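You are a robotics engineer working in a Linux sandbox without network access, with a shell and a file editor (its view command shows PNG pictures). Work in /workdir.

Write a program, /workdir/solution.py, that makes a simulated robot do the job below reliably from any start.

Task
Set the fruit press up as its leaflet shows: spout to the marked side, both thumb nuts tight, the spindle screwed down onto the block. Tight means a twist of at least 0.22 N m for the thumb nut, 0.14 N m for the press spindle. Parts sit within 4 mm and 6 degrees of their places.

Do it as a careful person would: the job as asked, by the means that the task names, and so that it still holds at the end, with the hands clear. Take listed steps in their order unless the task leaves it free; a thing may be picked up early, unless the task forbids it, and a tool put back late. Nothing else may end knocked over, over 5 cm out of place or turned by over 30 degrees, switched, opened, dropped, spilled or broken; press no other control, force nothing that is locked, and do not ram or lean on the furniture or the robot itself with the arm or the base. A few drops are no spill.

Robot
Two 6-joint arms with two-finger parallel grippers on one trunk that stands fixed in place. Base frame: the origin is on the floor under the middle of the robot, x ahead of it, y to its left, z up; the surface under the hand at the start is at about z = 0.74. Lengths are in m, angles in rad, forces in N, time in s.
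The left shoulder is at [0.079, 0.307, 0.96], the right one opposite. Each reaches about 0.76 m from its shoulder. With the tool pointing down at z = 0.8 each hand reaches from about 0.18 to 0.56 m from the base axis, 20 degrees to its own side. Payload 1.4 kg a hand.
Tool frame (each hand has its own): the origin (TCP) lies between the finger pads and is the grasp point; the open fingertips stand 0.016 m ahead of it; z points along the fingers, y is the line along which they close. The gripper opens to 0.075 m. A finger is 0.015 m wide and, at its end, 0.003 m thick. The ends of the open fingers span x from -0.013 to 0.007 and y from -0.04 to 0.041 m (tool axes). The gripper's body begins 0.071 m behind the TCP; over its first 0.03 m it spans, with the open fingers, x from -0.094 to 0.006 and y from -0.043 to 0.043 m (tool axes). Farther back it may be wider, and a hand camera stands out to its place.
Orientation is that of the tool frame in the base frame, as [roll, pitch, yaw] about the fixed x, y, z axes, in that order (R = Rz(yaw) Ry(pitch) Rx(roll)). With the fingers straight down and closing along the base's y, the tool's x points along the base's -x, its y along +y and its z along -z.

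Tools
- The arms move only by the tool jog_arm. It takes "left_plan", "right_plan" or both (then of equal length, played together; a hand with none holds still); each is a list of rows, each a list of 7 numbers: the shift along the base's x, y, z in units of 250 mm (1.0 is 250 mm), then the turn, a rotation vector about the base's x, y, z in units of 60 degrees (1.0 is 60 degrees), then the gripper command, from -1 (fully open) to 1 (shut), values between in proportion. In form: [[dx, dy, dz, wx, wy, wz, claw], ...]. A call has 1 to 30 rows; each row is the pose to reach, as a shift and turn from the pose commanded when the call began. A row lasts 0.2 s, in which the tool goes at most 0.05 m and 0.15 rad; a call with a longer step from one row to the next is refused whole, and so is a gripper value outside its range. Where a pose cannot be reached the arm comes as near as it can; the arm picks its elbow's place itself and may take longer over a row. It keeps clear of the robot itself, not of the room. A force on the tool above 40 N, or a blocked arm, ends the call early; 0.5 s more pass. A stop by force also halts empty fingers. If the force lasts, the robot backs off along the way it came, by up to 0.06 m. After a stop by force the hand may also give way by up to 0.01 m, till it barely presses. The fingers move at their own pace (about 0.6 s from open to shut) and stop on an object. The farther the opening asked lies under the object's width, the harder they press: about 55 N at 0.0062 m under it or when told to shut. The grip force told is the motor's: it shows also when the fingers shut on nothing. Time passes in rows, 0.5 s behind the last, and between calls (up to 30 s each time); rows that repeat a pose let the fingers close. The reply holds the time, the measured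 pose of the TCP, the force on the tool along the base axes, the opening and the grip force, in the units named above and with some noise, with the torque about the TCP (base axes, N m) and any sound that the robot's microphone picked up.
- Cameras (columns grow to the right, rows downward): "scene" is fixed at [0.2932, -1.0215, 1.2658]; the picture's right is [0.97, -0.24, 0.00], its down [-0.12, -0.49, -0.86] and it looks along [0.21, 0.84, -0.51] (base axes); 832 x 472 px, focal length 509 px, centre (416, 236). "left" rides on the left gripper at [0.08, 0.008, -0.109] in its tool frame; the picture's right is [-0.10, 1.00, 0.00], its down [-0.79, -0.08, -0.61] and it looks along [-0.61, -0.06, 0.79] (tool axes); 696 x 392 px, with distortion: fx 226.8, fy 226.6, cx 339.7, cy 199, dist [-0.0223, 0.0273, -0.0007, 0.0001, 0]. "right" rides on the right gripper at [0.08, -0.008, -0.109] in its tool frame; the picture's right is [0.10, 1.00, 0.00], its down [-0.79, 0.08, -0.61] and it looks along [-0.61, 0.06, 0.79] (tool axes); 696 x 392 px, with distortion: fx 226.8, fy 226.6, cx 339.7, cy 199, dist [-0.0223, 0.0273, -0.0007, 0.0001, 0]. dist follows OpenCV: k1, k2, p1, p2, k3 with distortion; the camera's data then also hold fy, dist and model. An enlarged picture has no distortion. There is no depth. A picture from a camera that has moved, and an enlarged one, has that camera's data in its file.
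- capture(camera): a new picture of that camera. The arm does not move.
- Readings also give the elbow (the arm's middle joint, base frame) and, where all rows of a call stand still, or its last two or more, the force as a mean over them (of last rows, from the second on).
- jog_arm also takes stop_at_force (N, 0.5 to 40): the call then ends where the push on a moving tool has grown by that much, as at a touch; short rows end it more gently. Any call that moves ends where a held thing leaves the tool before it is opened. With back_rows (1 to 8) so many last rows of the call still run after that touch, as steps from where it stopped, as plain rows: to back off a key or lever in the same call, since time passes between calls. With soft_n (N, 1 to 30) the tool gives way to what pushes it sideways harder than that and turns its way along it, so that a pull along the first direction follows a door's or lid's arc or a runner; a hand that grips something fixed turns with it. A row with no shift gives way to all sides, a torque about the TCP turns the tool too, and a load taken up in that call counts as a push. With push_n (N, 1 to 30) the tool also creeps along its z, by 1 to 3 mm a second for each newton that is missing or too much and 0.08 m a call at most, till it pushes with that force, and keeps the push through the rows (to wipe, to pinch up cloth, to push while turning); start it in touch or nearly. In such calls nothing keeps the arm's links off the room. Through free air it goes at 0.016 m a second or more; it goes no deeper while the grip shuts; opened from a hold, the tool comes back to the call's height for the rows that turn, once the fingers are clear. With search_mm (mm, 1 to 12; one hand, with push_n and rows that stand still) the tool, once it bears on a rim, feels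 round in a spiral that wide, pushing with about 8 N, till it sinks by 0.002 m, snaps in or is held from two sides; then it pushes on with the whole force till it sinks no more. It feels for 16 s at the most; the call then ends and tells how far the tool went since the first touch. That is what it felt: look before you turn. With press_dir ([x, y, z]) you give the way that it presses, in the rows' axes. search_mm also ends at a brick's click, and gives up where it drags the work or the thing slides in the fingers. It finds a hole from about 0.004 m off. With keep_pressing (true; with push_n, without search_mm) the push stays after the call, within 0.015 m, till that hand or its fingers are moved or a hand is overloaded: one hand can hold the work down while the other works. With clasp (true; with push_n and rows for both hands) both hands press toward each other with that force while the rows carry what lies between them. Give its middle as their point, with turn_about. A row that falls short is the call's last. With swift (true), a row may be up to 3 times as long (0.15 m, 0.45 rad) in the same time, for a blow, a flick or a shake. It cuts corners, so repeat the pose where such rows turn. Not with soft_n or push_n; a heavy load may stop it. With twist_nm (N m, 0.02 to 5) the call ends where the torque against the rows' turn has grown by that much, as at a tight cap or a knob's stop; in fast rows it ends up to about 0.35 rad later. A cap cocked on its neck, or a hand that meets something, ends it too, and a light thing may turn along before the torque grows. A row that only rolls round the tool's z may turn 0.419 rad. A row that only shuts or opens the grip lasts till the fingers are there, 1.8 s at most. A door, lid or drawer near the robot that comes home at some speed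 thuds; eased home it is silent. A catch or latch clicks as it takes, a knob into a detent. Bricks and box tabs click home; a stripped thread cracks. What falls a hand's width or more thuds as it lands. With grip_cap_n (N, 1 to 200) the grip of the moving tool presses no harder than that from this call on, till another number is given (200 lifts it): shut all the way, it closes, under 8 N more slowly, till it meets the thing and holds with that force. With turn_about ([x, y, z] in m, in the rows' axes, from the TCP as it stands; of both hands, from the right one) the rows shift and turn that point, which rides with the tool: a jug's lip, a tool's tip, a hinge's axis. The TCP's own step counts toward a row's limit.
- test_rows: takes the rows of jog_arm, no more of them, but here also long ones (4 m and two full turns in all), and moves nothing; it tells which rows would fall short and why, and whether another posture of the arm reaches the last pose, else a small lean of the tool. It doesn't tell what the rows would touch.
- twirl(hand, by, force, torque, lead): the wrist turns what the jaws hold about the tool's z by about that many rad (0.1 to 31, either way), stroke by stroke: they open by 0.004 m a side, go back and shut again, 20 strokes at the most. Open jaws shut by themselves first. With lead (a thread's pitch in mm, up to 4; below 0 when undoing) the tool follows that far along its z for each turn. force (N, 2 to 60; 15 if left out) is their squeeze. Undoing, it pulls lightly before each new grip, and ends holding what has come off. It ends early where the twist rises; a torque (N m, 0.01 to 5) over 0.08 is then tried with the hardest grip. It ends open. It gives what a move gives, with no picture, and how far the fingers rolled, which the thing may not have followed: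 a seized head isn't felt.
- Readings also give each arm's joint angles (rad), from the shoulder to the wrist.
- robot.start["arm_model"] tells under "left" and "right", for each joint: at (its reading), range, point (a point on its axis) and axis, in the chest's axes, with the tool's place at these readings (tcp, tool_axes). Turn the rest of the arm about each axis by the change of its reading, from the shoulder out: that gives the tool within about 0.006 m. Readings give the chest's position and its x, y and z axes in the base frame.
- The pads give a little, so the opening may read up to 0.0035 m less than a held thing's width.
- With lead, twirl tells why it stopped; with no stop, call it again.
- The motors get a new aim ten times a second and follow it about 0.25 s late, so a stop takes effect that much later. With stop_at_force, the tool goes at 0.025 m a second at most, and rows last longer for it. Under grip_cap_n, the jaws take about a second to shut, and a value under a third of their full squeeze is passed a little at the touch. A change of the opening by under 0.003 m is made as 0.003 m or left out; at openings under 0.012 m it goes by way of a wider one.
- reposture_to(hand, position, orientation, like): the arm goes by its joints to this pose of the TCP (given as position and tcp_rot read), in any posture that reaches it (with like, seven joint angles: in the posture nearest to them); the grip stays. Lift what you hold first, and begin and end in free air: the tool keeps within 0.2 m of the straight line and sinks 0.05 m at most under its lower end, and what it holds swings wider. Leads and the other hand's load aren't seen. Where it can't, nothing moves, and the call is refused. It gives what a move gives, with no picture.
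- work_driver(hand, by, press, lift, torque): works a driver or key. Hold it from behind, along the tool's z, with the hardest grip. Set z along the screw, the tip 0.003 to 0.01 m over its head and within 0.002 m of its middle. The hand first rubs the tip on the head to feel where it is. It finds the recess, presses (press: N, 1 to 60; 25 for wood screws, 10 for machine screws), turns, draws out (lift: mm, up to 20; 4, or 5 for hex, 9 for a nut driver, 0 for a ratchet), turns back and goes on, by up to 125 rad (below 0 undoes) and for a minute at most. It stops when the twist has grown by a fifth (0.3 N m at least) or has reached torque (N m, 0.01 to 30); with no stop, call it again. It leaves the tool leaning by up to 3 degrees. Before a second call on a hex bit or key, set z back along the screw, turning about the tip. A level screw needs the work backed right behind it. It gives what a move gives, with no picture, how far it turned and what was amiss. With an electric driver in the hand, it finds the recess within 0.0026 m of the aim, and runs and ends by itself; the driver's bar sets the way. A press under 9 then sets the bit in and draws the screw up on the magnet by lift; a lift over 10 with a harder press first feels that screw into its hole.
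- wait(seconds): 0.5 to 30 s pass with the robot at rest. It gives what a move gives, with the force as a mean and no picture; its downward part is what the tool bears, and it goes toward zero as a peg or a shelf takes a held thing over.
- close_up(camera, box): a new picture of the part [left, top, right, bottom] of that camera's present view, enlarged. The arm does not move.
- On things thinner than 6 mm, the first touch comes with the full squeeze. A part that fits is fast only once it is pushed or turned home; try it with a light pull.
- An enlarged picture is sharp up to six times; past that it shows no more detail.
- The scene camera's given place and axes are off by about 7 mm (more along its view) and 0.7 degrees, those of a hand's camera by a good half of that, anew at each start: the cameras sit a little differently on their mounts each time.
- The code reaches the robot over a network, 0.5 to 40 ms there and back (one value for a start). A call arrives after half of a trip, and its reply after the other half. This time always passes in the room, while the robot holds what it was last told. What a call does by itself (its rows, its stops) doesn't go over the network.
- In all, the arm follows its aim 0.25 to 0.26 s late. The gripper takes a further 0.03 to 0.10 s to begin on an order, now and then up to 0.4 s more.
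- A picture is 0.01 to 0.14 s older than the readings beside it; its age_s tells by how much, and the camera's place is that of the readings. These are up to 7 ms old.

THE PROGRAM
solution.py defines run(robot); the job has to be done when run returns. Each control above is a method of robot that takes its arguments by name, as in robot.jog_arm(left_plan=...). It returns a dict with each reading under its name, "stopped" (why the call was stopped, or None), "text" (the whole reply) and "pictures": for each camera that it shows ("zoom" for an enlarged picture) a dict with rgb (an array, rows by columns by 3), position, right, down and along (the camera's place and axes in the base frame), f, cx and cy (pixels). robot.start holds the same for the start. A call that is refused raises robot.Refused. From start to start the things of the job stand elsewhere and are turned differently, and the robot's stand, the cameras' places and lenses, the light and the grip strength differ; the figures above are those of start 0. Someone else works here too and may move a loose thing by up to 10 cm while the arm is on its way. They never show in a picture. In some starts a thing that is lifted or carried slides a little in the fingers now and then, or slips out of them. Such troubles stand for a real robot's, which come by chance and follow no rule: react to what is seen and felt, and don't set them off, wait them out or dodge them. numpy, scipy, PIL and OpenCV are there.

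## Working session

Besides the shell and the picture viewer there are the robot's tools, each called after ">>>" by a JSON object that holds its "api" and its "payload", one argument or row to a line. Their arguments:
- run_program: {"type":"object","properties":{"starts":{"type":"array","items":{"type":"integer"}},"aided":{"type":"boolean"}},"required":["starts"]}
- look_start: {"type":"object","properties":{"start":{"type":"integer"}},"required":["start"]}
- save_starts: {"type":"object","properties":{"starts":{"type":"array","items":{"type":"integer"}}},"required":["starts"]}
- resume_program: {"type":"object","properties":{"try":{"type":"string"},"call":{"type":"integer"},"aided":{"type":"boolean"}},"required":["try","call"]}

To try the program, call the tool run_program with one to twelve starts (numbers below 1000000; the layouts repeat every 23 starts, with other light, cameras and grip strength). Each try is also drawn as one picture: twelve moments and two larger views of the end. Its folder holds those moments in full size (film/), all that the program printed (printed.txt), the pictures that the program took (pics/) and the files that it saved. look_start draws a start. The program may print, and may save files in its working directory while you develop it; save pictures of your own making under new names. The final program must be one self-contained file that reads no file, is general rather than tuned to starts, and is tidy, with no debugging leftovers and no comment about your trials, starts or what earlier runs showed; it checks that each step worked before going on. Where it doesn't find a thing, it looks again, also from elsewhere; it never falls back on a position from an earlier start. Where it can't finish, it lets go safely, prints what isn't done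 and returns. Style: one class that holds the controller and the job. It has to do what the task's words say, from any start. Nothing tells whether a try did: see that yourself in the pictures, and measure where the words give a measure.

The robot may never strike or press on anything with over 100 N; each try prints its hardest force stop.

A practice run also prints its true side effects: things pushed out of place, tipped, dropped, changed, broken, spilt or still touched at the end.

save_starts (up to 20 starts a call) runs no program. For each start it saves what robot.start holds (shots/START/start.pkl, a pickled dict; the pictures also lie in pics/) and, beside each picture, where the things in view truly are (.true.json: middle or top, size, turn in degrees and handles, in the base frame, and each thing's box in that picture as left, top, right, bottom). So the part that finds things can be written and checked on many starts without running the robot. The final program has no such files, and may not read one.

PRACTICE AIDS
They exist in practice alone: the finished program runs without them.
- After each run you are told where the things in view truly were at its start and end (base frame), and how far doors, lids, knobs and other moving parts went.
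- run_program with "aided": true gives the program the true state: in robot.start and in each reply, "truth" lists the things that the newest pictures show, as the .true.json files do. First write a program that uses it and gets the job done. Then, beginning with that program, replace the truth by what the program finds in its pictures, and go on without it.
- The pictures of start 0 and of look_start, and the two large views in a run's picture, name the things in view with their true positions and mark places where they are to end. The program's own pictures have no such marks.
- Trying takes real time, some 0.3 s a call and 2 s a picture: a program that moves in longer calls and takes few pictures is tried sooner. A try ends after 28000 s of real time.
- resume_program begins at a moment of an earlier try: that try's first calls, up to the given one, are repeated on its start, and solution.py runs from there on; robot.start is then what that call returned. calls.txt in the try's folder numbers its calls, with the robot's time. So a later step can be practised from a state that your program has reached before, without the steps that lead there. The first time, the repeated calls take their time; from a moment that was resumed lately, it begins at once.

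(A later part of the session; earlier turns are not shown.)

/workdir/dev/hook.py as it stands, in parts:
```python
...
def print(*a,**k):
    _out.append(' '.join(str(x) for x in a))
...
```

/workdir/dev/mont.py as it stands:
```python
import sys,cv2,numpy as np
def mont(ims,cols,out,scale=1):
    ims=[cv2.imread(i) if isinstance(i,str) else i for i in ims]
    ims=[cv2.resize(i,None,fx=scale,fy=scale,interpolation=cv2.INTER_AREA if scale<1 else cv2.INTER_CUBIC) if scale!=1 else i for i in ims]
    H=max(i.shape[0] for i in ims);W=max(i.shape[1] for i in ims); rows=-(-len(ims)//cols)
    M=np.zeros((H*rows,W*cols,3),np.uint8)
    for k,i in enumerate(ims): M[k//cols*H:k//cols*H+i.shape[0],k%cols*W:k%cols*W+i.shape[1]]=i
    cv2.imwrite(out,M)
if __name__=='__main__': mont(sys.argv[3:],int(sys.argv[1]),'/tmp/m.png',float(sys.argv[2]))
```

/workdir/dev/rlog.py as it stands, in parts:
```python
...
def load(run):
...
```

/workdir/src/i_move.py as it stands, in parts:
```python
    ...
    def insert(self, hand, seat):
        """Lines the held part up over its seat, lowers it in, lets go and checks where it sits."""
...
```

```bash
cd /workdir; sed -n 1200,1640p solution.py
```

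```text
    def gauge(self, name, guess, hands, doubt):
        """Measures a part's pose against the frame, with the cameras of these hands. None if it isn't seen."""
        information, pull, scores = inv(doubt), np.zeros(6), []
        for hand in hands:
            fix, blur = self.bearing(hand)
            picture = self.close_look(hand, name, inv(fix) @ guess)
            picture["pose"] = fix @ picture["pose"]
            pose, covariance, score = make_out(picture, name, guess, 2 * doubt, self.screens(hand, name), 0.01, 4, 0.6)
            if score > 0.45:
                ray = np.r_[pose[:3, 3] - picture["pose"][:3, 3], 0, 0, 0]
                weight = inv(covariance + carried(blur, pose[:3, 3] - self.places["frame"][:3, 3])
                             + np.outer(ray, ray) * 0.012 ** 2 + spread(0.0003, 0.0003, 0.003, 0.003))
                information, pull = information + weight, pull + weight @ gap(guess, pose)
                scores.append(score)
        return nudge(guess, np.linalg.solve(information, pull)) if scores else None

    # Finding.

    def spots(self, hand, picture, name):
        """Points over the table at which a picture shows a patch of a thing's colour."""
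        tone, anchor, size, _ = LOOKS[name]
        eye, ground = picture["pose"][:3, 3], apply(self.bench, TABLE_MAP.reshape(-1, 3))
        for support, top in (("frame", BASE_TOP), ("rest", 0.0414)):
            if support in self.places and support != name:
                ground[distance(SHAPES[support], apply(inv(self.places[support]), ground) + [0, 0, 0.01]) < 0, 2] += top
        points = ground + [0, 0, apply(RESTING[name][0], anchor)[0, 2]]
        behind = eye + (points - eye) * ((ground[:, 2:] + 0.007 - eye[2]) / (points[:, 2:] - eye[2]))
        pixels = project(picture, points)
        seen = in_view(picture, pixels)
        seen[seen] = ~blocked(self.screens(hand, name), eye, behind[seen], 0.005)
        if seen.sum() < 300:
            return []
        colours = sample(picture["features"], pixels.reshape(*TABLE_MAP.shape[:2], 2))
        seen, points = seen.reshape(colours.shape[:2]), points.reshape(colours.shape)
        return [points[cell] for cell in patches(colours - np.median(colours[seen], 0), seen, tone, size / CELL)]

    def fits_in(self, name, pose, *without):
        """Whether a thing could be at a pose: on the press or not inside another; the leaflet behind the press."""
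        local = inv(self.bench) @ pose
        if name == "leaflet" and (abs(yaw_of(local)) > 0.6 or norm(local[:2, 3] - (0, 0.2)) > 0.24):
            return False
        return local[2, 3] > 0.1 or clearance([(SHAPES[name], pose)], self.things(name, *without), 0) > -0.009

    def claim(self, name, pose, score):
        """Takes a thing to stand at a pose, unless a better match is in the way. Worse ones in the way are dropped."""
        rivals = [other for other in self.scores if other in self.places and other != name]
        worse = [other for other in rivals if self.scores[other] < score]
        if self.fits_in(name, pose, *worse):
            self.places[name], self.scores[name] = pose, score
            for other in worse:
                if not self.fits_in(other, self.places[other]):
                    del self.places[other]
                    self.scores[other] = LIKELY

    def scan(self, hand, names):
        """Looks for things in all that a hand's camera sees from where it is."""
        overview = self.picture(hand)
        for name in names:
            form, reach, bodies = SHAPES[name], 0.015 + 1.3 * LOOKS[name][2], self.screens(hand, name)
            for point in self.spots(hand, overview, name)[:3]:
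                picture = self.picture(hand, point, 1.2 * form["radius"] + reach)
                doubt = spread(reach, 0.005, 0.05 if name == "spindle" else 0.01, 0.2)
                fits = [recognise(picture, form, standing(name, point, rest), doubt, bodies, reach)
                        for rest in RESTING[name][:None if name in self.lost else 1]]
                pose, _, score = max(fits, key=lambda fit: fit[2])
                share = shown(picture, form, pose, bodies)
                if score > self.scores[name] and share > (0.45 if score > 0.85 else 0.55):
                    self.claim(name, pose, score)
                if self.scores[name] > SURE:
                    break

    def spot_frame(self, hand):
        """Looks for the frame with a camera that may point well off its readings. Tells whether it was seen."""
        for point in self.spots(hand, self.picture(hand), "frame")[:2]:
            picture = self.picture(hand, point + [0, 0, 0.05], 0.2)
            eye = picture["pose"][:3, 3]
            guesses = []
            for error in np.linspace(-0.2, 0.2, 7):
                tip = nudge(shift(*eye), np.r_[0, 0, 0, error * unit(np.cross(point - eye, (0, 0, 1)))]) @ shift(*-eye)
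                ray = apply(tip, point)[0] - eye
                guesses.extend(inv(tip) @ standing("frame", eye + ray * (point - eye)[2] / min(ray[2], -0.05), EYE))
            bodies, doubt = self.screens(hand, "frame"), spread(0.05, 0.05, 0.06, 0.1)
            seen, covariance, score = recognise(picture, SHAPES["frame"], guesses, doubt, bodies, 0.06, 10)
            share = shown(picture, SHAPES["frame"], seen, bodies)
            if score > 0.6 and share > 0.7:
                self.places.setdefault("frame", shift(*seen[:2, 3], TABLE_Z) @ turn("z", yaw_of(seen)))
                self.add_sight(hand, picture, seen, covariance)
                return True
        return False

    def lookouts(self, hands=SIDE):
        """Takes the hands from one high outlook over the table to the next."""
        for base, lift, elbow in LOOKOUTS:
            for hand in hands:
                joints = np.array([base * SIDE[hand], lift, elbow, 1.5, 0, 0])
                if clearance(self.arm(hand, joints), self.obstacles(hand)) > 0.025 and self.travel(hand, joints):
                    yield hand

    def nearer_first(self, pose):
        return sorted(SIDE, key=lambda hand: norm((pose - shoulder(hand))[:2, 3]))

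    def tour(self, poses):
        """Takes a hand's camera close to each of these places on the table."""
        for pose in poses:
            for hand in self.nearer_first(pose):
                self.park(OTHER[hand])
                if self.view(hand, "pan", shift(*pose[:2, 3], TABLE_Z)):
                    yield hand

    def inspect(self, name, lean=0.006):
        """Takes a close look at a thing, from elsewhere if need be, and forgets its place unless it is there."""
        eyes = []
        near, far = self.nearer_first(self.places[name])
        for hand in (near, near, far):
            self.park(OTHER[hand])
            if self.view(hand, name, self.places[name], eyes):
                eyes.append(self.camera(hand)[:3, 3])
                if self.look(hand, name, 0.025, lean, True) and self.fits_in(name, self.places[name]):
                    return True
        self.lost[name] = self.places.pop(name)
        return False

    def find(self, *names):
        """Looks for things: where they were, from the outlooks, and from close by all over the table."""
        for hand in SIDE:
            self.park(hand)
        fence, self.fence = self.fence, (self.fence[0], TALLEST)
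        grid = self.bench @ shift(*np.mgrid[-0.5:0.51:0.2, -0.2:0.25:0.22].reshape(2, -1))
        last = [self.lost[name] for name in names if name in self.lost and name not in self.places]
        try:
            for viewpoints in (self.tour(last), self.lookouts(), self.tour(grid), self.lookouts()):
                missing = [name for name in names if name not in self.places]
                if not missing:
                    break
                self.scores = dict.fromkeys(missing, LIKELY)
                for hand in viewpoints:
                    self.scan(hand, [name for name in missing if self.scores[name] <= SURE])
                    if min(self.scores.values()) > SURE:
                        break
                for name in missing:
                    if name in self.places and name != "leaflet":
                        self.inspect(name)
        finally:
            self.fence = fence

    def review(self, names):
        """Checks from above that loose things still stand where they did, and finds those that don't."""
        unseen = [name for name in names if name in self.places]
        for hand in SIDE:
            self.park(hand)
        for _, hand in zip(range(4), self.lookouts()):
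            for name in list(unseen):
                form, pose, bodies = SHAPES[name], self.places[name], self.screens(hand, name)
                camera = dict(self.lenses[hand], pose=self.camera(hand))
                camera["centre"] = np.array([camera["cx"], camera["cy"]])
                if shown(camera, form, pose, bodies) > 0.6:
                    picture = self.close_look(hand, name, pose, 0.02)
                    score = seek(picture, form, pose, spread(0.008, 0.004, 0.01, 0.03), bodies, 0.02, 3, 0.5)[2]
                    if convincing(name, score):
                        unseen.remove(name)
            if not unseen:
                break
        for name in unseen:
            self.inspect(name)
        missing = [name for name in names if name not in self.places]
        if missing:
            self.find(*missing)

    def find_frame(self):
        """Finds the frame and its marked side, and learns the arms' errors from it."""
        for hand in SIDE:
            self.park(hand)
        for hand in SIDE:
            for _ in self.lookouts([hand]):
                self.find_fingers(hand)
                if self.spot_frame(hand):
                    break
            else:
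                raise RuntimeError("the press frame is not to be seen")
            self.park(hand)
        self.fence = (0.22, TALLEST)
        for hand in SIDE:
            self.learn_arm(hand)
        if max(self.letterings, default=1) < 0.12:
            self.places["frame"] = self.bench @ turn("z", PI)

    # Planning the moves of parts.

    def stance_costs(self, hand, part, poses, rise):
        """What it costs to stand at each grip of a part in each pose, to back off and to rise from there."""
        tools = poses[:, None] @ part["grips"]
        stages = np.array([tools, tools @ shift(z=-RUN_UP / 2), tools @ shift(z=-RUN_UP), shift(z=rise) @ tools])
        joints = self.joints_for(hand, stages)
        free = slack(joints).min(0)
        level = abs(tools[..., 2, 1]) < part["roll"]
        costs = np.where((free > 0.03 * part["spare"]) & level, 0.15 / (abs(free) + 0.05), np.inf)
        index = np.nonzero(np.isfinite(costs))
        if len(index[0]):
            bodies = self.arm(hand, joints[(slice(None), *index)], part["gape"])[BARE_ARM]
            rooms = clearance(bodies, self.things(part["name"]), TABLE_Z - 0.003)
            room = np.minimum(rooms.min(0), rooms[2] - 0.006)
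            costs[index] += np.where(room > 0.0025 * part["spare"], 0.005 / (abs(room) + 1e-9), np.inf)
            costs[index] += 0.3 * (1 + tools[index][:, 2, 2])
        return costs + part["penalties"] / 2

    def seat_costs(self, hand, part, seats):
        """The stance costs at a seat, for grips that also leave a straight way between it and free air."""
        part = dict(part, spare=min(part["spare"], 0.7))
        costs = self.stance_costs(hand, part, seats, part["depth"] + HOVER)
        costs[:, part["penalties"] >= ROUGH] = np.inf
        index = np.nonzero(np.isfinite(costs))
        if len(index[0]):
            offsets = EXITS @ self.bench[:3, :3].T + [0, 0, part["depth"] + HOVER]
            poses = rigid(np.eye(3), offsets)[:, :, None] @ seats[index[0]]
            joints = self.joints_for(hand, poses @ part["grips"][index[1]])
            bodies = self.arm(hand, joints, part["gape"])[BARE_ARM] + [(SHAPES[part["name"]], poses)]
            rooms = np.where(slack(joints) > 0.03 * part["spare"], clearance(bodies, self.things(part["name"])), 0)
            room = np.where(rooms > MARGIN, np.minimum.accumulate(rooms, axis=1), 0).max((0, 1))
            costs[index] += np.where(room > 0.006 * part["spare"], 0.004 / (abs(room) + 1e-9), np.inf)
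            costs[index] += np.clip(40 * (STIFF_ELBOW - joints[0, 0, :, 2]), 0, 2.5)
        return costs

    def seat_of(self, name):
        """Where a part belongs: on the frame's axes, drawn halfway to the middle of the part that it sits on."""
        part, frame = PARTS[name], self.places["frame"]
        below = (inv(frame) @ self.places[part["on"]])[:2, 3]
        return frame @ shift(*(below if name == "spindle" else below / 2)) @ part["at"]

    def free_spots(self, name, rest, count):
        """Those of so many random spots on the table where a part could be put down to rest in this pose."""
        x, y, spin = self.random.uniform((-0.42, -0.24, -PI), (0.42, 0.12, PI), (count, 3)).T
        spots = self.bench @ shift(x, y) @ turn("z", spin) @ rest
        above = np.array([spots, shift(z=0.08) @ spots])
        return spots[clearance([(SHAPES[name], above)], self.things(name), 0).min(0) > 0.03]

    def in_hand(self, hand):
        """How the held part is handled: by the one grip that it has, with less to spare."""
        name, pose = self.held[hand]
        return dict(PARTS[name], grips=inv(pose)[None], penalties=np.zeros(1), spare=0.2)

    def choose_grip(self, name, spare):
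        """The hand and tool pose to take a part with: for its seat if that is easy, else for a stop on the table."""
        part, options = PARTS[name], []
        starts, seats = self.places[name] @ part["turns"], self.seat_of(name) @ part["seatings"]
        puts = {hand: self.seat_costs(hand, part, seats).min(0) for hand in SIDE}
        detour = DETOUR + np.clip(np.min(list(puts.values())) - 1, 0, 2 * DETOUR)
        for hand in SIDE:
            totals = self.stance_costs(hand, dict(part, spare=spare), starts, LIFT) + np.minimum(puts[hand], detour)
            first, grip = np.unravel_index(np.argmin(totals), totals.shape)
            options.append((totals[first, grip], hand, starts[first] @ part["grips"][grip]))
        cost, hand, tool = min(options, key=lambda option: option[0])
        return (hand, tool) if np.isfinite(cost) else None

    def choose_tow(self):
        """The hand and tool pose to hook the beam with, the pull, and where that will swing the beam to."""
        part, options = dict(PARTS["beam"], spare=TOWING["spare"]), []
        for hand, length in product(SIDE, (0.045, 0.06, 0.075, 0.09)):
            beam = max(self.places["beam"] @ EITHER_WAY, key=lambda way: (way - shoulder(hand))[:3, 3] @ way[:3, 1])
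            pulls = rigid(np.eye(3), np.outer([0, -length / 2, -length], beam[:3, 1]))
            stances = self.stance_costs(hand, TOWING, pulls @ beam, RUN_UP).max(0)
            for x in HOOK_SPOTS:
                costs = np.where(abs(TOWING["grips"][:, 0, 3] - x) < 0.009, stances, np.inf)
                pivot, drawn = shift(0.6 * x - 0.12 * np.sign(x)), length - np.array([length / 2, 0.005, 0.015])
                swept = beam @ pivot @ turn("z", drawn / (pivot[0, 3] - x)) @ inv(pivot)
                room = clearance([(SHAPES["beam"], swept)], self.things("beam"), 0).min()
                if np.isfinite(costs.min()) and room > 0:
                    takes = [self.stance_costs(side, part, swept[-1] @ EITHER_WAY, LIFT).min() for side in SIDE]
                    far = norm((swept[-1] - shoulder(hand))[:2, 3])
                    cost = costs.min() + min(*takes, 6) + 30 * far - 200 * min(room, 0.015)
                    options.append((cost, hand, beam @ TOWING["grips"][np.argmin(costs)], pulls[-1], swept[-1]))
        return min(options, key=lambda option: option[0])[1:] if options else None

    def choose_draw(self):
        """The hand and tool pose to draw the frame nearer with, if the beam's seat is far and there is room."""
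        part, options = PARTS["beam"], []
        puts = [self.seat_costs(hand, part, self.seat_of("beam") @ part["seatings"]) for hand in SIDE]
        if np.min(puts, (0, 1))[part["penalties"] < 0.15].min() < 2.5:
            return None
        ends = self.bench @ shift(y=[0, -DRAW])
        for hand in SIDE:
            for cost, grip in zip(self.stance_costs(hand, DRAWING, ends, 0.01).max(0), DRAWING["grips"]):
                post = shift(apply(grip, PINCH)[0, 0])
                swept = ends[1] @ post @ turn("z", np.array([0, -0.5, -1]) * DRAW / (2 * post[0, 3])) @ inv(post)
                if np.isfinite(cost) and clearance([(SHAPES["frame"], swept)], self.things("frame"), 0).min() > 0.005:
                    options.append((cost, hand, ends[0] @ grip))
        return min(options, key=lambda option: option[0])[1:] if options else None

    def choose_stop(self, hand):
        """The cost and the pose of the best stop on the table for a new grip. Half the search is near the best."""
        hold = self.in_hand(hand)
        name, part, regrips = hold["name"], PARTS[hold["name"]], []
        on_side = name == "block" and hold["grips"][0, 2, 2] > -0.3
        spots = self.free_spots(name, RESTING[name][int(on_side)], 5000)
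        for side in SIDE:
            puts = np.minimum(self.seat_costs(side, part, self.seat_of(name) @ part["seatings"]).min(0), 3 * DETOUR)
            good = np.argsort(puts)[:60]
            regrips.append((side, dict(part, grips=part["grips"][good], penalties=part["penalties"][good]), puts[good]))
        cost, stop, centre = np.inf, None, None
        for count in range(min(len(spots), 600)):
            if count > 160 and cost < DETOUR + 2:
                break
            near = count % 2 and count > 60 and stop is not None
            index = np.argmin(norm(gap(centre, spots) * [1, 1, 0, 0, 0, 0.1], axis=1)) if near else 0
            spot, spots = spots[index], np.delete(spots, index, 0)
            ways = spot @ part["turns"]
            drops = self.stance_costs(hand, hold, ways, LIFT)[:, 0] + 1
            if drops.min() + 1 < cost:
                again = min((self.stance_costs(side, some, ways, LIFT) + puts).min() for side, some, puts in regrips)
                if drops.min() + again < cost:
                    cost, stop, centre = drops.min() + again, ways[np.argmin(drops)], spot
        return cost, stop

    def choose_end(self, hand):
        """Where the held part goes next, and whether that is its seat or a stop on the table."""
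        hold = self.in_hand(hand)
        seats = self.seat_of(hold["name"]) @ (FINE_WAYS if len(hold["seatings"]) > 2 else hold["seatings"])
        costs = self.seat_costs(hand, hold, seats)[:, 0]
        options = [(costs.min(), seats[np.argmin(costs)], True)]
        if costs.min() > DETOUR + 1:
            options.append((*self.choose_stop(hand), False))
        cost, end, final = min(options, key=lambda option: option[0])
        if np.isinf(cost):
            raise InterruptedError(f"there is no place for the {hold['name']}")
        return end, final

    # Moving parts.

    def holder(self, name):
        return next((hand for hand, load in self.held.items() if load and load[0] == name), None)

    def close_in(self, part, hand, goal):
        """Brings open jaws round a part, following the part if it stands a little off. Gives the tool's pose."""
        name = part["name"]
        self.park(OTHER[hand])
        self.worker, self.gape[hand] = hand, part["gape"]
        if not self.travel(hand, self.joints_for(hand, goal @ shift(z=-RUN_UP))):
            raise InterruptedError(f"no way to the {name}")
        for back in (0.025, 0):
            before = self.places[name]
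            found = self.look(hand, name)
            spin = 0 if len(part["turns"]) > 2 else gap(before, self.places[name])[5]
            if not found or abs(spin) > 0.25:
                raise InterruptedError(f"the {name} is not where it was")
            goal = shift(*self.places[name][:3, 3]) @ turn("z", spin) @ shift(*-before[:3, 3]) @ goal
            self.glide(hand, goal @ shift(z=-back), 0.3)
        self.settle(hand, goal)
        return goal

    def tow(self, hand, goal, pull, end):
        """Hooks the shut fingers behind the beam and draws it nearer. It and its neighbours are to be found anew."""
        goal = self.close_in(TOWING, hand, goal)
        for step in blend(goal, pull @ goal, 7)[1:]:
            self.glide(hand, step, 0.2)
        self.places["beam"] = end
        self.play(hand, self.paced(hand, self.joints(hand) - np.outer([0, 0.2], np.eye(6)[1]), 0.3))
        self.jaws(hand, FULL_GAPE)
        self.park(hand)
        towed = [(SHAPES["beam"], end)]
        for name in ("beam", "rest", *THREADS):
            if name in self.places and clearance([(SHAPES[name], self.places[name])], towed, 0) < 0.02:
                self.lost[name] = self.places.pop(name)

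    def draw(self, hand, goal):
        """Grips a post of the bare frame and draws it nearer, as far as it follows."""
        self.gape[hand] = DRAWING["gape"]
        try:
            self.park(OTHER[hand])
            if not self.travel(hand, self.joints_for(hand, goal @ shift(z=-RUN_UP))):
                raise InterruptedError("no way to the post")
            self.glide(hand, goal, 0.3)
            self.settle(hand, goal, 0.002)
            if not 0.01 < self.jaws(hand, 0, grip_cap_n=200) < 0.022:
                raise InterruptedError("the fingers missed the post")
            for pulled in np.outer(np.linspace(0, DRAW, 9)[1:], -self.bench[:3, 1]):
                self.glide(hand, shift(*pulled) @ goal, 0.2)
                self.places["frame"] = shift(*(self.tool(hand) - goal)[:2, 3]) @ self.bench
        except InterruptedError as mishap:
            print(f"Leaving the frame where it is: {mishap}")
        self.insist(self.back_off, hand)
        self.insist(self.park, hand)

    def take(self, name):
        """Grips a part and lifts it. A beam that lies too far for that is towed nearer instead."""
        part, choice = PARTS[name], self.choose_grip(name, TOWING["spare"] if name == "beam" else 1.0)
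        towing = self.choose_tow() if name == "beam" and not choice else None
        if towing:
            return self.tow(*towing)
        choice = choice or self.choose_grip(name, 0.6)
        if not choice:
            raise RuntimeError(f"no hand can reach the {name}")
        hand = choice[0]
        goal = self.close_in(part, *choice)
        width = self.jaws(hand, 0, grip_cap_n=200)
        if not part["widths"].min() / 4 < width < part["widths"].max() + 0.008:
            raise InterruptedError(f"the fingers missed the {name}")
        self.pickup = goal, self.places.pop(name)
        gripped = squeezed(name, inv(self.tool(hand)) @ self.pickup[1])
        self.held[hand], self.aims[hand] = (name, gripped), self.read_pose(hand)
        self.glide(hand, shift(z=LIFT) @ goal, 0.25)
        self.settle(hand, shift(z=LIFT) @ goal, 0.003)
        seen = self.spot_load(hand)
        if seen is not None:
            self.held[hand] = (name, inv(self.tool(hand)) @ seen)
            if (apply(self.held[hand][1] @ inv(gripped), PINCH) - PINCH)[0, 2] > 0.0045:
                self.put_back(hand)
                raise InterruptedError(f"the {name} slid toward the fingertips")

    def spot_load(self, hand):
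        """Where the held part is seen to be, or None. The second look allows for its having slid and drooped."""
        name, pose = self.held[hand]
        tool, bodies = self.tool(hand), self.screens(hand, name)
        for slop, slid in ((1, 0), (2.5, 0.007)):
            guess = tool @ shift(z=slid) @ pose
            doubt = carried(slop ** 2 * spread(0.002, 0.002, 0.04, 0.04), guess[:3, 3] - apply(tool, PINCH)[0])
            picture = self.close_look(hand, name, guess)
            seen, _, score = seek(picture, SHAPES[name], guess, doubt, bodies, 0.008 * slop, int(4 * slop ** 2))
            if convincing(name, score):
                return seen
        return None

    def check_hold(self, hand):
        """Looks how a part lies in the fingers. Tells whether it was made out there."""
        seen = self.spot_load(hand)
        if seen is not None:
            self.held_at(hand, seen)
        return seen is not None

    def held_at(self, hand, seen):
        """Takes over where the held part is seen to be. One that has shifted much needs a new plan."""
        name, pose = self.held[hand]
        moved = gap(self.tool(hand) @ pose, seen)
        self.held[hand] = (name, inv(self.tool(hand)) @ seen)
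        if norm(moved[:3]) > 0.015 or norm(moved[3:]) > 0.3:
            raise InterruptedError(f"the {name} has shifted in the fingers")

    def tool_for(self, hand, pose):
        """The tool pose that brings the held part to a pose."""
        return pose @ inv(self.held[hand][1])

    def sunk(self, hand):
        """How deep the held part is in its seat."""
```

```bash
cd /workdir; sed -n 1635,1982p solution.py
```

```text
    def tool_for(self, hand, pose):
        """The tool pose that brings the held part to a pose."""
        return pose @ inv(self.held[hand][1])

    def sunk(self, hand):
        """How deep the held part is in its seat."""
        name, pose = self.held[hand]
        away = (self.tool(hand) @ pose - self.seat_of(name))[:3, 3]
        return PARTS[name]["depth"] - away[2] if norm(away[:2]) < 0.012 else -np.inf

    def carry(self, hand, tool):
        """Takes a laden hand to a tool pose. A part that is still in its seat is first drawn straight out."""
        if self.sunk(hand) > 0:
            self.settle(hand, shift(z=self.sunk(hand) + HOVER) @ self.tool(hand), 0.002)
        if not self.travel(hand, self.joints_for(hand, tool)):
            raise InterruptedError(f"there is no way for the {self.held[hand][0]}")

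    def let_go(self, hand):
        name, pose = self.held[hand]
        self.relax(hand)
        tool = self.tool(hand)
        self.places[name], self.held[hand] = tool @ pose, None
        self.jaws(hand, PARTS[name]["gape"])
        self.glide(hand, tool @ shift(z=-RUN_UP), 0.3)

    def put_down(self, hand, spot):
        name = self.held[hand][0]
        self.carry(hand, self.tool_for(hand, shift(z=LIFT) @ spot))
        self.check_hold(hand)
        self.glide(hand, self.tool_for(hand, shift(z=0.01) @ spot), 0.2)
        self.glide(hand, self.tool_for(hand, shift(z=-0.003) @ spot), 0.15)
        self.let_go(hand)
        self.places[name] = spot
        if not self.look(hand, name):
            raise InterruptedError(f"the {name} is not where it was put")

    def put_back(self, hand):
        """Lets a part go where it was taken, however it hangs in the fingers by now."""
        name, (tool, place) = self.held[hand][0], self.pickup
        self.carry(hand, shift(z=LIFT) @ tool)
        self.glide(hand, shift(z=0.003) @ tool, 0.15)
        self.let_go(hand)
        self.places[name] = place

    def watchers(self, hand, name, pose, eyes, beside=()):
        """Yields the working hand, and the other one both where it last looked from and at a new side."""
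        watcher = OTHER[hand]
        yield from [hand, watcher] if eyes else [hand]
        if self.view(watcher, name, pose, [self.camera(hand)[:3, 3]] + eyes[-1:], beside, with_frame=True):
            eyes.append(self.camera(watcher)[:3, 3])
            yield watcher

    def line_up(self, hand, goal, eyes, beside):
        """Brings the held part to a pose at the frame, under the eyes of both cameras."""
        name = self.held[hand][0]
        for _ in range(4):
            first = not eyes
            seen = self.gauge(name, self.tool(hand) @ self.held[hand][1], self.watchers(hand, name, goal, eyes, beside),
                              spread(0.003, 0.003, 0.04, 0.04))
            if seen is None:
                raise InterruptedError(f"the {name} can't be made out in the hand")
            self.held_at(hand, seen)
            miss = gap(seen, goal)
            if norm(miss[:2]) > 0.001 or abs(miss[2]) > 0.003 or norm(miss[3:]) > 0.02:
                self.settle(hand, self.tool_for(hand, goal), 0.0005)
            if norm(miss[:2]) < 0.002 and abs(miss[2]) < 0.005 and not first:
                return

    def lower(self, hand, seat, start):
        """Lowers the held part into its seat, and tries round about if it catches. Tells whether it sank."""
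        def height():
            return (inv(seat) @ self.tool(hand) @ self.held[hand][1])[2, 3]

        def lead():
            return self.read_pose(hand)[2, 3] - self.aims[hand][2, 3]

        free, down = lead(), -0.003 if self.held[hand][0] in THREADS else 0.0012
        for attempt, radius in enumerate([0, *np.linspace(0.0018, 0.003, 7)]):
            aim = seat @ shift(radius * np.cos(2.4 * attempt), radius * np.sin(2.4 * attempt))
            if attempt:
                start = height() + 0.003
                self.relax(hand)
                self.settle(hand, self.tool_for(hand, shift(z=start) @ aim), 0.001)
            levels = np.r_[start - 0.003, start - 0.006, np.arange(start - 0.009, 0, -0.007), -0.001, -0.003, -0.003]
            for level in levels:
                self.glide(hand, self.tool_for(hand, shift(z=max(level, -0.003)) @ aim), 0.15)
                pressing = lead() - free > (0.03 if self.sunk(hand) > WELL_IN else 0.01)
                if height() < down or pressing and height() > level + 0.0035:
                    break
            if height() < 0.0035 or self.sunk(hand) > WELL_IN:
                return True
        return False

    def insert(self, hand, seat):
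        """Lines the held part up over its seat, lowers it in, lets go and checks where it sits."""
        name = self.held[hand][0]
        depth, eyes = PARTS[name]["depth"], []
        ends = self.tool_for(hand, shift(z=[depth + HOVER, 0]) @ seat)
        path = [body for joints in self.joints_for(hand, ends) for body in self.arm(hand, joints)[BARE_ARM]]
        self.carry(hand, ends[0])
        self.check_hold(hand)
        self.line_up(hand, shift(z=depth + 0.004) @ seat, eyes, path)
        if not self.lower(hand, seat, depth + 0.004):
            raise InterruptedError(f"the {name} doesn't go in")
        if name not in ("beam", "spindle"):
            self.line_up(hand, seat if name in THREADS else shift(z=0.001) @ seat, eyes, path)
        self.let_go(hand)
        hands = self.watchers(hand, name, seat, eyes)
        seen = self.gauge(name, self.places[name], hands, spread(0.003, 0.003, 0.03, 0.04))
        if seen is None:
            raise InterruptedError(f"the {name} is not in its seat")
        self.places[name] = seen

    def seated(self, name):
        """Whether a part was seen in its seat. A thread centres its part by itself, so there the eye may be laxer."""
        if name not in self.places:
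            return False
        pose = inv(self.places["frame"] @ PARTS[name]["at"]) @ self.places[name]
        ways = len(PARTS[name]["seatings"])
        askew = abs(wrap(yaw_of(pose), 2 * PI / ways)) if ways < 3 else 0
        play = 0.008 if name in THREADS else 0.0032
        return norm(pose[:2, 3]) < play and pose[2, 3] < 0.005 and max(lean_of(pose), askew) < 0.075

    def square(self, name):
        """Takes a seated part to be level and at its seat's height, which is surer than any picture."""
        pose = self.places[name]
        self.places[name] = shift(*pose[:2, 3], self.seat_of(name)[2, 3]) @ turn("z", yaw_of(pose))

    def back_off(self, hand):
        """Opens an empty hand and draws it back from whatever it is at."""
        self.relax(hand)
        self.jaws(hand, min(max(self.gape[hand], self.reading[hand + "_grip_width"] + 0.02), FULL_GAPE))
        ways = shift(z=0.01) @ self.tool(hand) @ shift(z=-np.linspace(0.01, RUN_UP, 5))
        ways = ways[slack(self.joints_for(hand, ways)) > 0.04]
        if len(ways):
            self.glide(hand, ways[-1], 0.3)

    def set_aside(self, hand):
        """Puts a held part on a free spot of the table, or else back."""
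        hold = self.in_hand(hand)
        spots = np.vstack([self.free_spots(hold["name"], rest, 300) for rest in RESTING[hold["name"]]])
        ways = np.vstack(spots[:, None] @ hold["turns"])
        costs = self.stance_costs(hand, hold, ways, LIFT)
        self.put_down(hand, ways[np.argmin(costs)]) if np.isfinite(costs.min()) else self.put_back(hand)

    def recover(self, name, mishaps):
        """Gets the hands free after a mishap and finds the part again, unless it is well held and free to move."""
        hand = self.holder(name)
        if hand:
            self.relax(hand)
            if not self.check_hold(hand) and self.reading[hand + "_grip_width"] < 0.0015:
                return self.lose(hand)
            if self.sunk(hand) < WELL_IN:
                return self.set_aside(hand) if mishaps % 3 == 0 else None
            self.let_go(hand)
        elif self.worker:
            self.back_off(self.worker)
        seat = self.seat_of(name)
        if name in self.lost and name not in self.places and norm((self.lost[name] - seat)[:2, 3]) < 0.015:
            self.places[name] = shift(*seat[:3, 3]) @ turn("z", yaw_of(self.lost[name]))
        if name in self.places and not self.inspect(name) and norm((self.lost[name] - seat)[:2, 3]) < 0.015:
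            self.places[name] = self.lost[name]
            self.inspect(name, 0.15)

    def install(self, name):
        """Brings a part to its seat, by way of the table where the first grip doesn't suit, and tightens it."""
        mishaps = recovered = 0
        for _ in range(40):
            try:
                if recovered < mishaps:
                    recovered = mishaps
                    self.recover(name, mishaps)
                if not self.holder(name) and name not in self.places:
                    self.worker = None
                    self.find(*(each for each in LOOKS if each == name or each in self.lost))
                    if name not in self.places:
                        raise RuntimeError(f"the {name} is not to be found")
                if self.seated(name):
                    return self.screw(name) if name in THREADS else self.square(name)
                hand = self.holder(name)
                if hand:
                    end, final = self.choose_end(hand)
                    self.insert(hand, end) if final else self.put_down(hand, end)
                else:
                    self.take(name)
            except InterruptedError as mishap:
                print(f"Trying again: {mishap}")
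                mishaps += 1
                if mishaps > 12:
                    break
        raise RuntimeError(f"the {name} didn't get to its place")

    # Screwing.

    def sweep(self, name):
        """The hand, tilt and range of headings for strokes about a part's upright axis."""
        thread, step = THREADS[name], np.radians(5)
        headings = np.arange(-36, 36) * step
        points = apply(self.seat_of(name), [(0, 0, thread["grip"]), (0, 0, thread["grip"] - thread["travel"])])
        tools = np.array([turning_grip(name, point, headings[:, None], TILTS) for point in points])
        options = []
        for hand in SIDE:
            joints = self.joints_for(hand, np.array([*tools, tools[0] @ shift(z=-0.03)]))
            free = slack(joints).min(0)
            costs = np.where(free > 0.03, 0.15 / (abs(free) + 0.05) + 0.5 * (1 - np.cos(TILTS)), np.inf)
            index = np.nonzero(np.isfinite(costs))
            if len(index[0]):
                bodies = self.arm(hand, joints[(slice(None), *index)], thread["gape"])
                room = clearance(bodies, self.things(name)).min(0)
                costs[index] += np.where(room > 0, 0.003 / (abs(room) + 0.001), np.inf)
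            for span in thread["spans"]:
                worst = np.max([np.roll(costs, -count, 0) for count in range(span + 1)], 0)
                last, tilt = np.unravel_index(np.argmin(worst), worst.shape)
                options.append((worst[last, tilt] + 25 / span, hand, TILTS[tilt], headings[last], span * step))
        if np.isinf(min(options)[0]):
            raise RuntimeError(f"no hand can turn the {name}")
        return min(options)[1:]

    def twist(self, hand, point):
        """The torque that resists a clockwise turn about the upright axis through a point."""
        lever = self.tool(hand)[:3, 3] - point
        return self.reading[hand + "_moment"][2] + np.cross(lever, self.reading[hand + "_contact_force"])[2]

    def swing(self, hand, name, point, tilt, heading, sink=0.0, **options):
        """Turns the tool about the upright axis through a point to a heading, sinking on the way."""
        share = np.linspace(0, 1, 13)
        start = heading + wrap(heading_of(self.tool(hand)) - heading)
        arc = shift(z=-sink * share) @ turning_grip(name, point, start + share * (heading - start), tilt)
        arc = nudge(arc, (1 - share[:, None]) ** 3 * gap(arc[0], self.tool(hand)))
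        return self.play(hand, self.paced(hand, self.joints_for(hand, arc), 0.85 if options else 1.0), **options)

    def grip_point(self, hand, name, wholly=False):
        """Looks at a part on its thread, and tells where on the thread's axis to pinch it."""
        found = self.look(hand, name, 0.006, wholly=wholly)
        foot = apply(self.places[name], (0, 0, 0.02))[0] - [0, 0, 0.02]
        self.places[name] = shift(*foot) @ turn("z", yaw_of(self.places[name]))
        if not (found and self.seated(name)):
            raise InterruptedError(f"the {name} is not on its thread")
        return foot + [0, 0, THREADS[name]["grip"]]

    def cinch(self, hand, point, thread, friction):
        """Turns a gripped part on in small steps. It is tight once it stands the twist or forces the jaws apart."""
        spin, narrowest = shift(*point) @ turn("z", -thread["step"]) @ shift(*-point), FULL_GAPE
        for _ in range(thread["steps"]):
            if self.play(hand, np.tile(self.joints_for(hand, spin @ self.tool(hand)), (3, 1)), twist_nm=2):
                break
            width = self.reading[hand + "_grip_width"]
            narrowest = min(narrowest, width)
            if self.twist(hand, point) > friction + thread["twist"] or width > narrowest + 0.0012:
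                return True
        return False

    def screw(self, name):
        """Turns a part down its thread, stroke by stroke, and cinches it once it resists."""
        thread = THREADS[name]
        hand, tilt, last, span = self.sweep(name)
        self.park(OTHER[hand])
        self.worker, self.gape[hand] = hand, thread["gape"]
        point = apply(self.places[name], (0, 0, thread["grip"]))[0]
        short = turning_grip(name, point, last + span / 2, tilt) @ shift(z=-0.03)
        if not self.travel(hand, self.joints_for(hand, short)):
            raise InterruptedError(f"no way to the {name}")
        self.glide(hand, turning_grip(name, self.grip_point(hand, name, True), last + span / 2, tilt), 0.3)
        point = self.grip_point(hand, name, True)
        frictions, resists = [], False
        for _ in range(int(2 * PI * (thread["travel"] / thread["pitch"] + 2) / (span - 0.3))):
            first, end = last + span, last
            if name == "spindle":
                first, end = first - (first - yaw_of(self.places[name])) % (PI / 2), last + 0.13
            self.swing(hand, name, point, tilt, first)
            point = (point + self.grip_point(hand, name)) / 2
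            if name == "spindle":
                first += wrap(yaw_of(self.places[name]) - first, PI / 2)
            self.settle(hand, turning_grip(name, point, first, tilt), 0.002)
            if self.jaws(hand, 0, grip_cap_n=200 if resists else 28) < 0.015:
                raise InterruptedError(f"the fingers missed the {name}")
            self.aims[hand] = self.read_pose(hand)
            friction = np.clip(np.median(frictions or [0.15]), 0.08, 0.3)
            tight = resists and self.cinch(hand, point, thread, friction)
            if resists:
                resists = False
            else:
                sink = thread["pitch"] * (first - end) / (2 * PI) + 0.002
                resists = self.swing(hand, name, point, tilt, end, sink, twist_nm=thread["twist"])
                frictions += [] if resists else [self.twist(hand, point)]
            angle = wrap(first - heading_of(self.tool(hand)))
            self.jaws(hand, thread["gape"])
            sink = thread["pitch"] * angle / (2 * PI)
            point[2] -= sink
            self.places[name] = self.places[name] @ shift(z=-sink) @ turn("z", -angle)
            if tight:
                left = self.grip_point(hand, name)[2] - thread["grip"] - self.seat_of(name)[2, 3] + thread["travel"]
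                self.glide(hand, self.tool(hand) @ shift(z=-RUN_UP), 0.3)
                if left > 0.004:
                    raise InterruptedError(f"the {name} binds before it is down")
                return
        raise InterruptedError(f"the {name} doesn't get tight")

    # The job.

    def insist(self, step, *arguments):
        """Runs a step, and again if something cuts it short."""
        for _ in range(3):
            try:
                return step(*arguments)
            except InterruptedError as mishap:
                print(f"Trying again: {mishap}")
        raise RuntimeError("the arms can't move freely")

    def withdraw(self):
        """Puts down what is held, and takes both hands clear of the press."""
        for hand in SIDE:
            for step in (self.set_aside, self.let_go, self.park):
                try:
                    if self.held[hand] or step == self.park:
                        step(hand)
                except InterruptedError as mishap:
                    print(f"While withdrawing: {mishap}")

    def survey(self):
        """Finds the frame and then all other things, from scratch."""
        self.places, self.lost, self.sights, self.letterings = {}, {}, [], []
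        self.fence = (0.25, STUD_TOP)
        self.insist(self.find_frame)
        self.insist(self.find, *list(LOOKS)[1:])
        self.fence = (0.5 if "leaflet" in self.places else 0.22, -1)

    def work(self):
        waiting = list(PARTS)
        try:
            self.survey()
            drawing = self.choose_draw()
            if drawing:
                self.draw(*drawing)
                self.survey()
            for name in PARTS:
                self.insist(self.review, waiting + ["rest"])
                self.install(name)
                waiting.remove(name)
                self.worker = None
            print("The press is set up.")
        except (RuntimeError, ValueError) as trouble:
            print(f"Giving up: {trouble}. Not done: {', '.join(waiting)}.")
        self.withdraw()


def run(robot):
    Press(robot).work()
```

```bash
cd /workdir; P=runs/045_start1028/pics; python - <<'E'
import sys,cv2,json; sys.path.insert(0,'dev')
from mont import mont
P='runs/045_start1028/pics/'
ids=[509,510,512,513,522,523,524,525,527,528,589,590,591,592,594,595,598,600,611,616,621,627,634,646]
ims=[]
for i in ids:
    im=cv2.imread(P+f'{i}_zoom.png'); im=cv2.resize(im,(464,262)); cv2.putText(im,str(i),(4,18),0,0.6,(0,255,255),2); ims.append(im)
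mont(ims,4,'/tmp/m.png')
print(json.load(open(P+'589_zoom.json')))
E
cat runs/045_start1028/printed.txt; ls shots | head -80 | tr '\n' ' '; ls dev/r*.py; cat dev/r1.py dev/r2.py; cat dev/mksnap.py
```

```text
{'position': [0.5124, -0.1708, 0.9741], 'right': [-0.9735, -0.1221, -0.1933], 'down': [-0.1929, -0.0153, 0.9811], 'along': [-0.1228, 0.9923, -0.0087], 'f': 231.9, 'cx': 339.4, 'cy': 203.4, 'age_s': 0.047}
Trying again: something holds the right hand up
Trying again: stopped in row 3 (right hand): the arm was blocked; the commanded pose is now the measured one
Trying again: something holds the right hand up
Trying again: something holds the right hand up
Trying again: something holds the right hand up
Trying again: stopped in row 4 (right hand): the arm was blocked; the commanded pose is now the measured one
Trying again: the beam is not where it was
Giving up: no hand can reach the beam. Not done: beam, nut 1, nut 2, spindle.
0 1 10 11 12 13 14 15 16 17 18 19 2 3 4 5 6 7 8 9 dev/r1.py
dev/r2.py
dev/rlog.py
from lib import *
start=pickle.load(open('../shots/0/start.pkl','rb')); P=Press(types.SimpleNamespace(start=start))
def reach(grips,need=.03):
    best=(0,None)
    for d in np.arange(.5,.75,.005):
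        B=shift(.06+d,-.3,.74)@turn('z',np.array([PI/2,-PI/2]))
        tools=B[:,None]@grips
        st=np.array([tools,tools@shift(z=-.05),shift(z=.02)@tools])
        s=slack(P.joints_for('right',st)).min(0)
        if s.max()>need: best=(round(d,3),np.unravel_index(s.argmax(),s.shape)[1])
    return best
for lean in (0,7,12,17,21):
  for skew in (0,15,25,35,45):
    c=[(x,l,sk,t) for x in(-.08,-.06,-.03,0,.03,.06,.08) for l in(-lean,lean) for sk in(-skew,skew) for t in (0,10,20,30,40,45,50)]
    g=np.array([shift(x,0,.012)@turn('z',np.radians(sk))@turn('x',np.radians(l))@pinch((0,0,0),0,np.radians(t)) for x,l,sk,t in c])
    d,i=reach(g); print(lean,skew,d,c[i] if i is not None else None)
for t in (30,40,45,50):
    print('radial',t,reach(pinch((0,0,.01),np.array([PI/2,-PI/2]),np.radians(t))))
from lib import *
fingers=[(form, TOWING['grips']@shift(y=side*FULL_GAPE/2)) for side,form in FINGERS.items()]
c=clearance(fingers,[(SHAPES['beam'],EYE)],-1); print(np.round(c.reshape(4,2,4,3,4)[1,0]*1000,1).reshape(4,12)); print(np.round(TOWING['penalties'].reshape(4,2,4,3,4)[1,0],1).reshape(4,12))
for run in sys.argv[1:]:
    P,L=restore(run,int(os.environ.get('N',365))); P.bench=P.places['frame']; P.fence=(.5,-1)
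    B=P.places['beam']
    for dx in (0,.02,.04,.06):
        P.places['beam']=shift(dx)@B; t=time.time()
        print(run,P.places['beam'][:2,3],P.choose_grip('beam') is not None,end=' ')
        try:
            T,pull=P.choose_tow('right'); g=inv(P.places['beam'])@T
            print(apply(g,PINCH)[0],'skew',round(np.degrees(np.arcsin(g[0,1]))),'lean',round(np.degrees(np.arcsin(g[2,1]))),'tilt',round(np.degrees(np.arccos(-T[2,2]))),pull[:2,3],round(slack(P.joints_for('right',T)),2),round(time.time()-t,1))
        except RuntimeError as e: print(e)
from lib import *
run,n=sys.argv[1],int(sys.argv[2]); P,L=restore(run,n)
assert [l for l in L if l['n']==n][0]['name']=='close_up'
l=[l for l in L if l['n']==n][0]
pl=dict(P.places)
if l.get('fit') and l['tag']=='look' and l['fit'][3]>.5: pl[l['fit'][0]]=l['fit'][2]
rd=l['extra']['reading']
d=dict(places=pl,errors=P.errors,mounts=P.mounts,held=P.held,gape=P.gape,bench=pl['frame'],fence=(.5,-1),n=n,reading=rd,
  lenses={h:{k:(v if k!='rgb' else np.zeros(v.shape[:2]+(0,))) for k,v in p.items()} for h,p in P.lenses.items()})
pickle.dump(d,open('/tmp/snap.pkl','wb')); print(list(pl))
```

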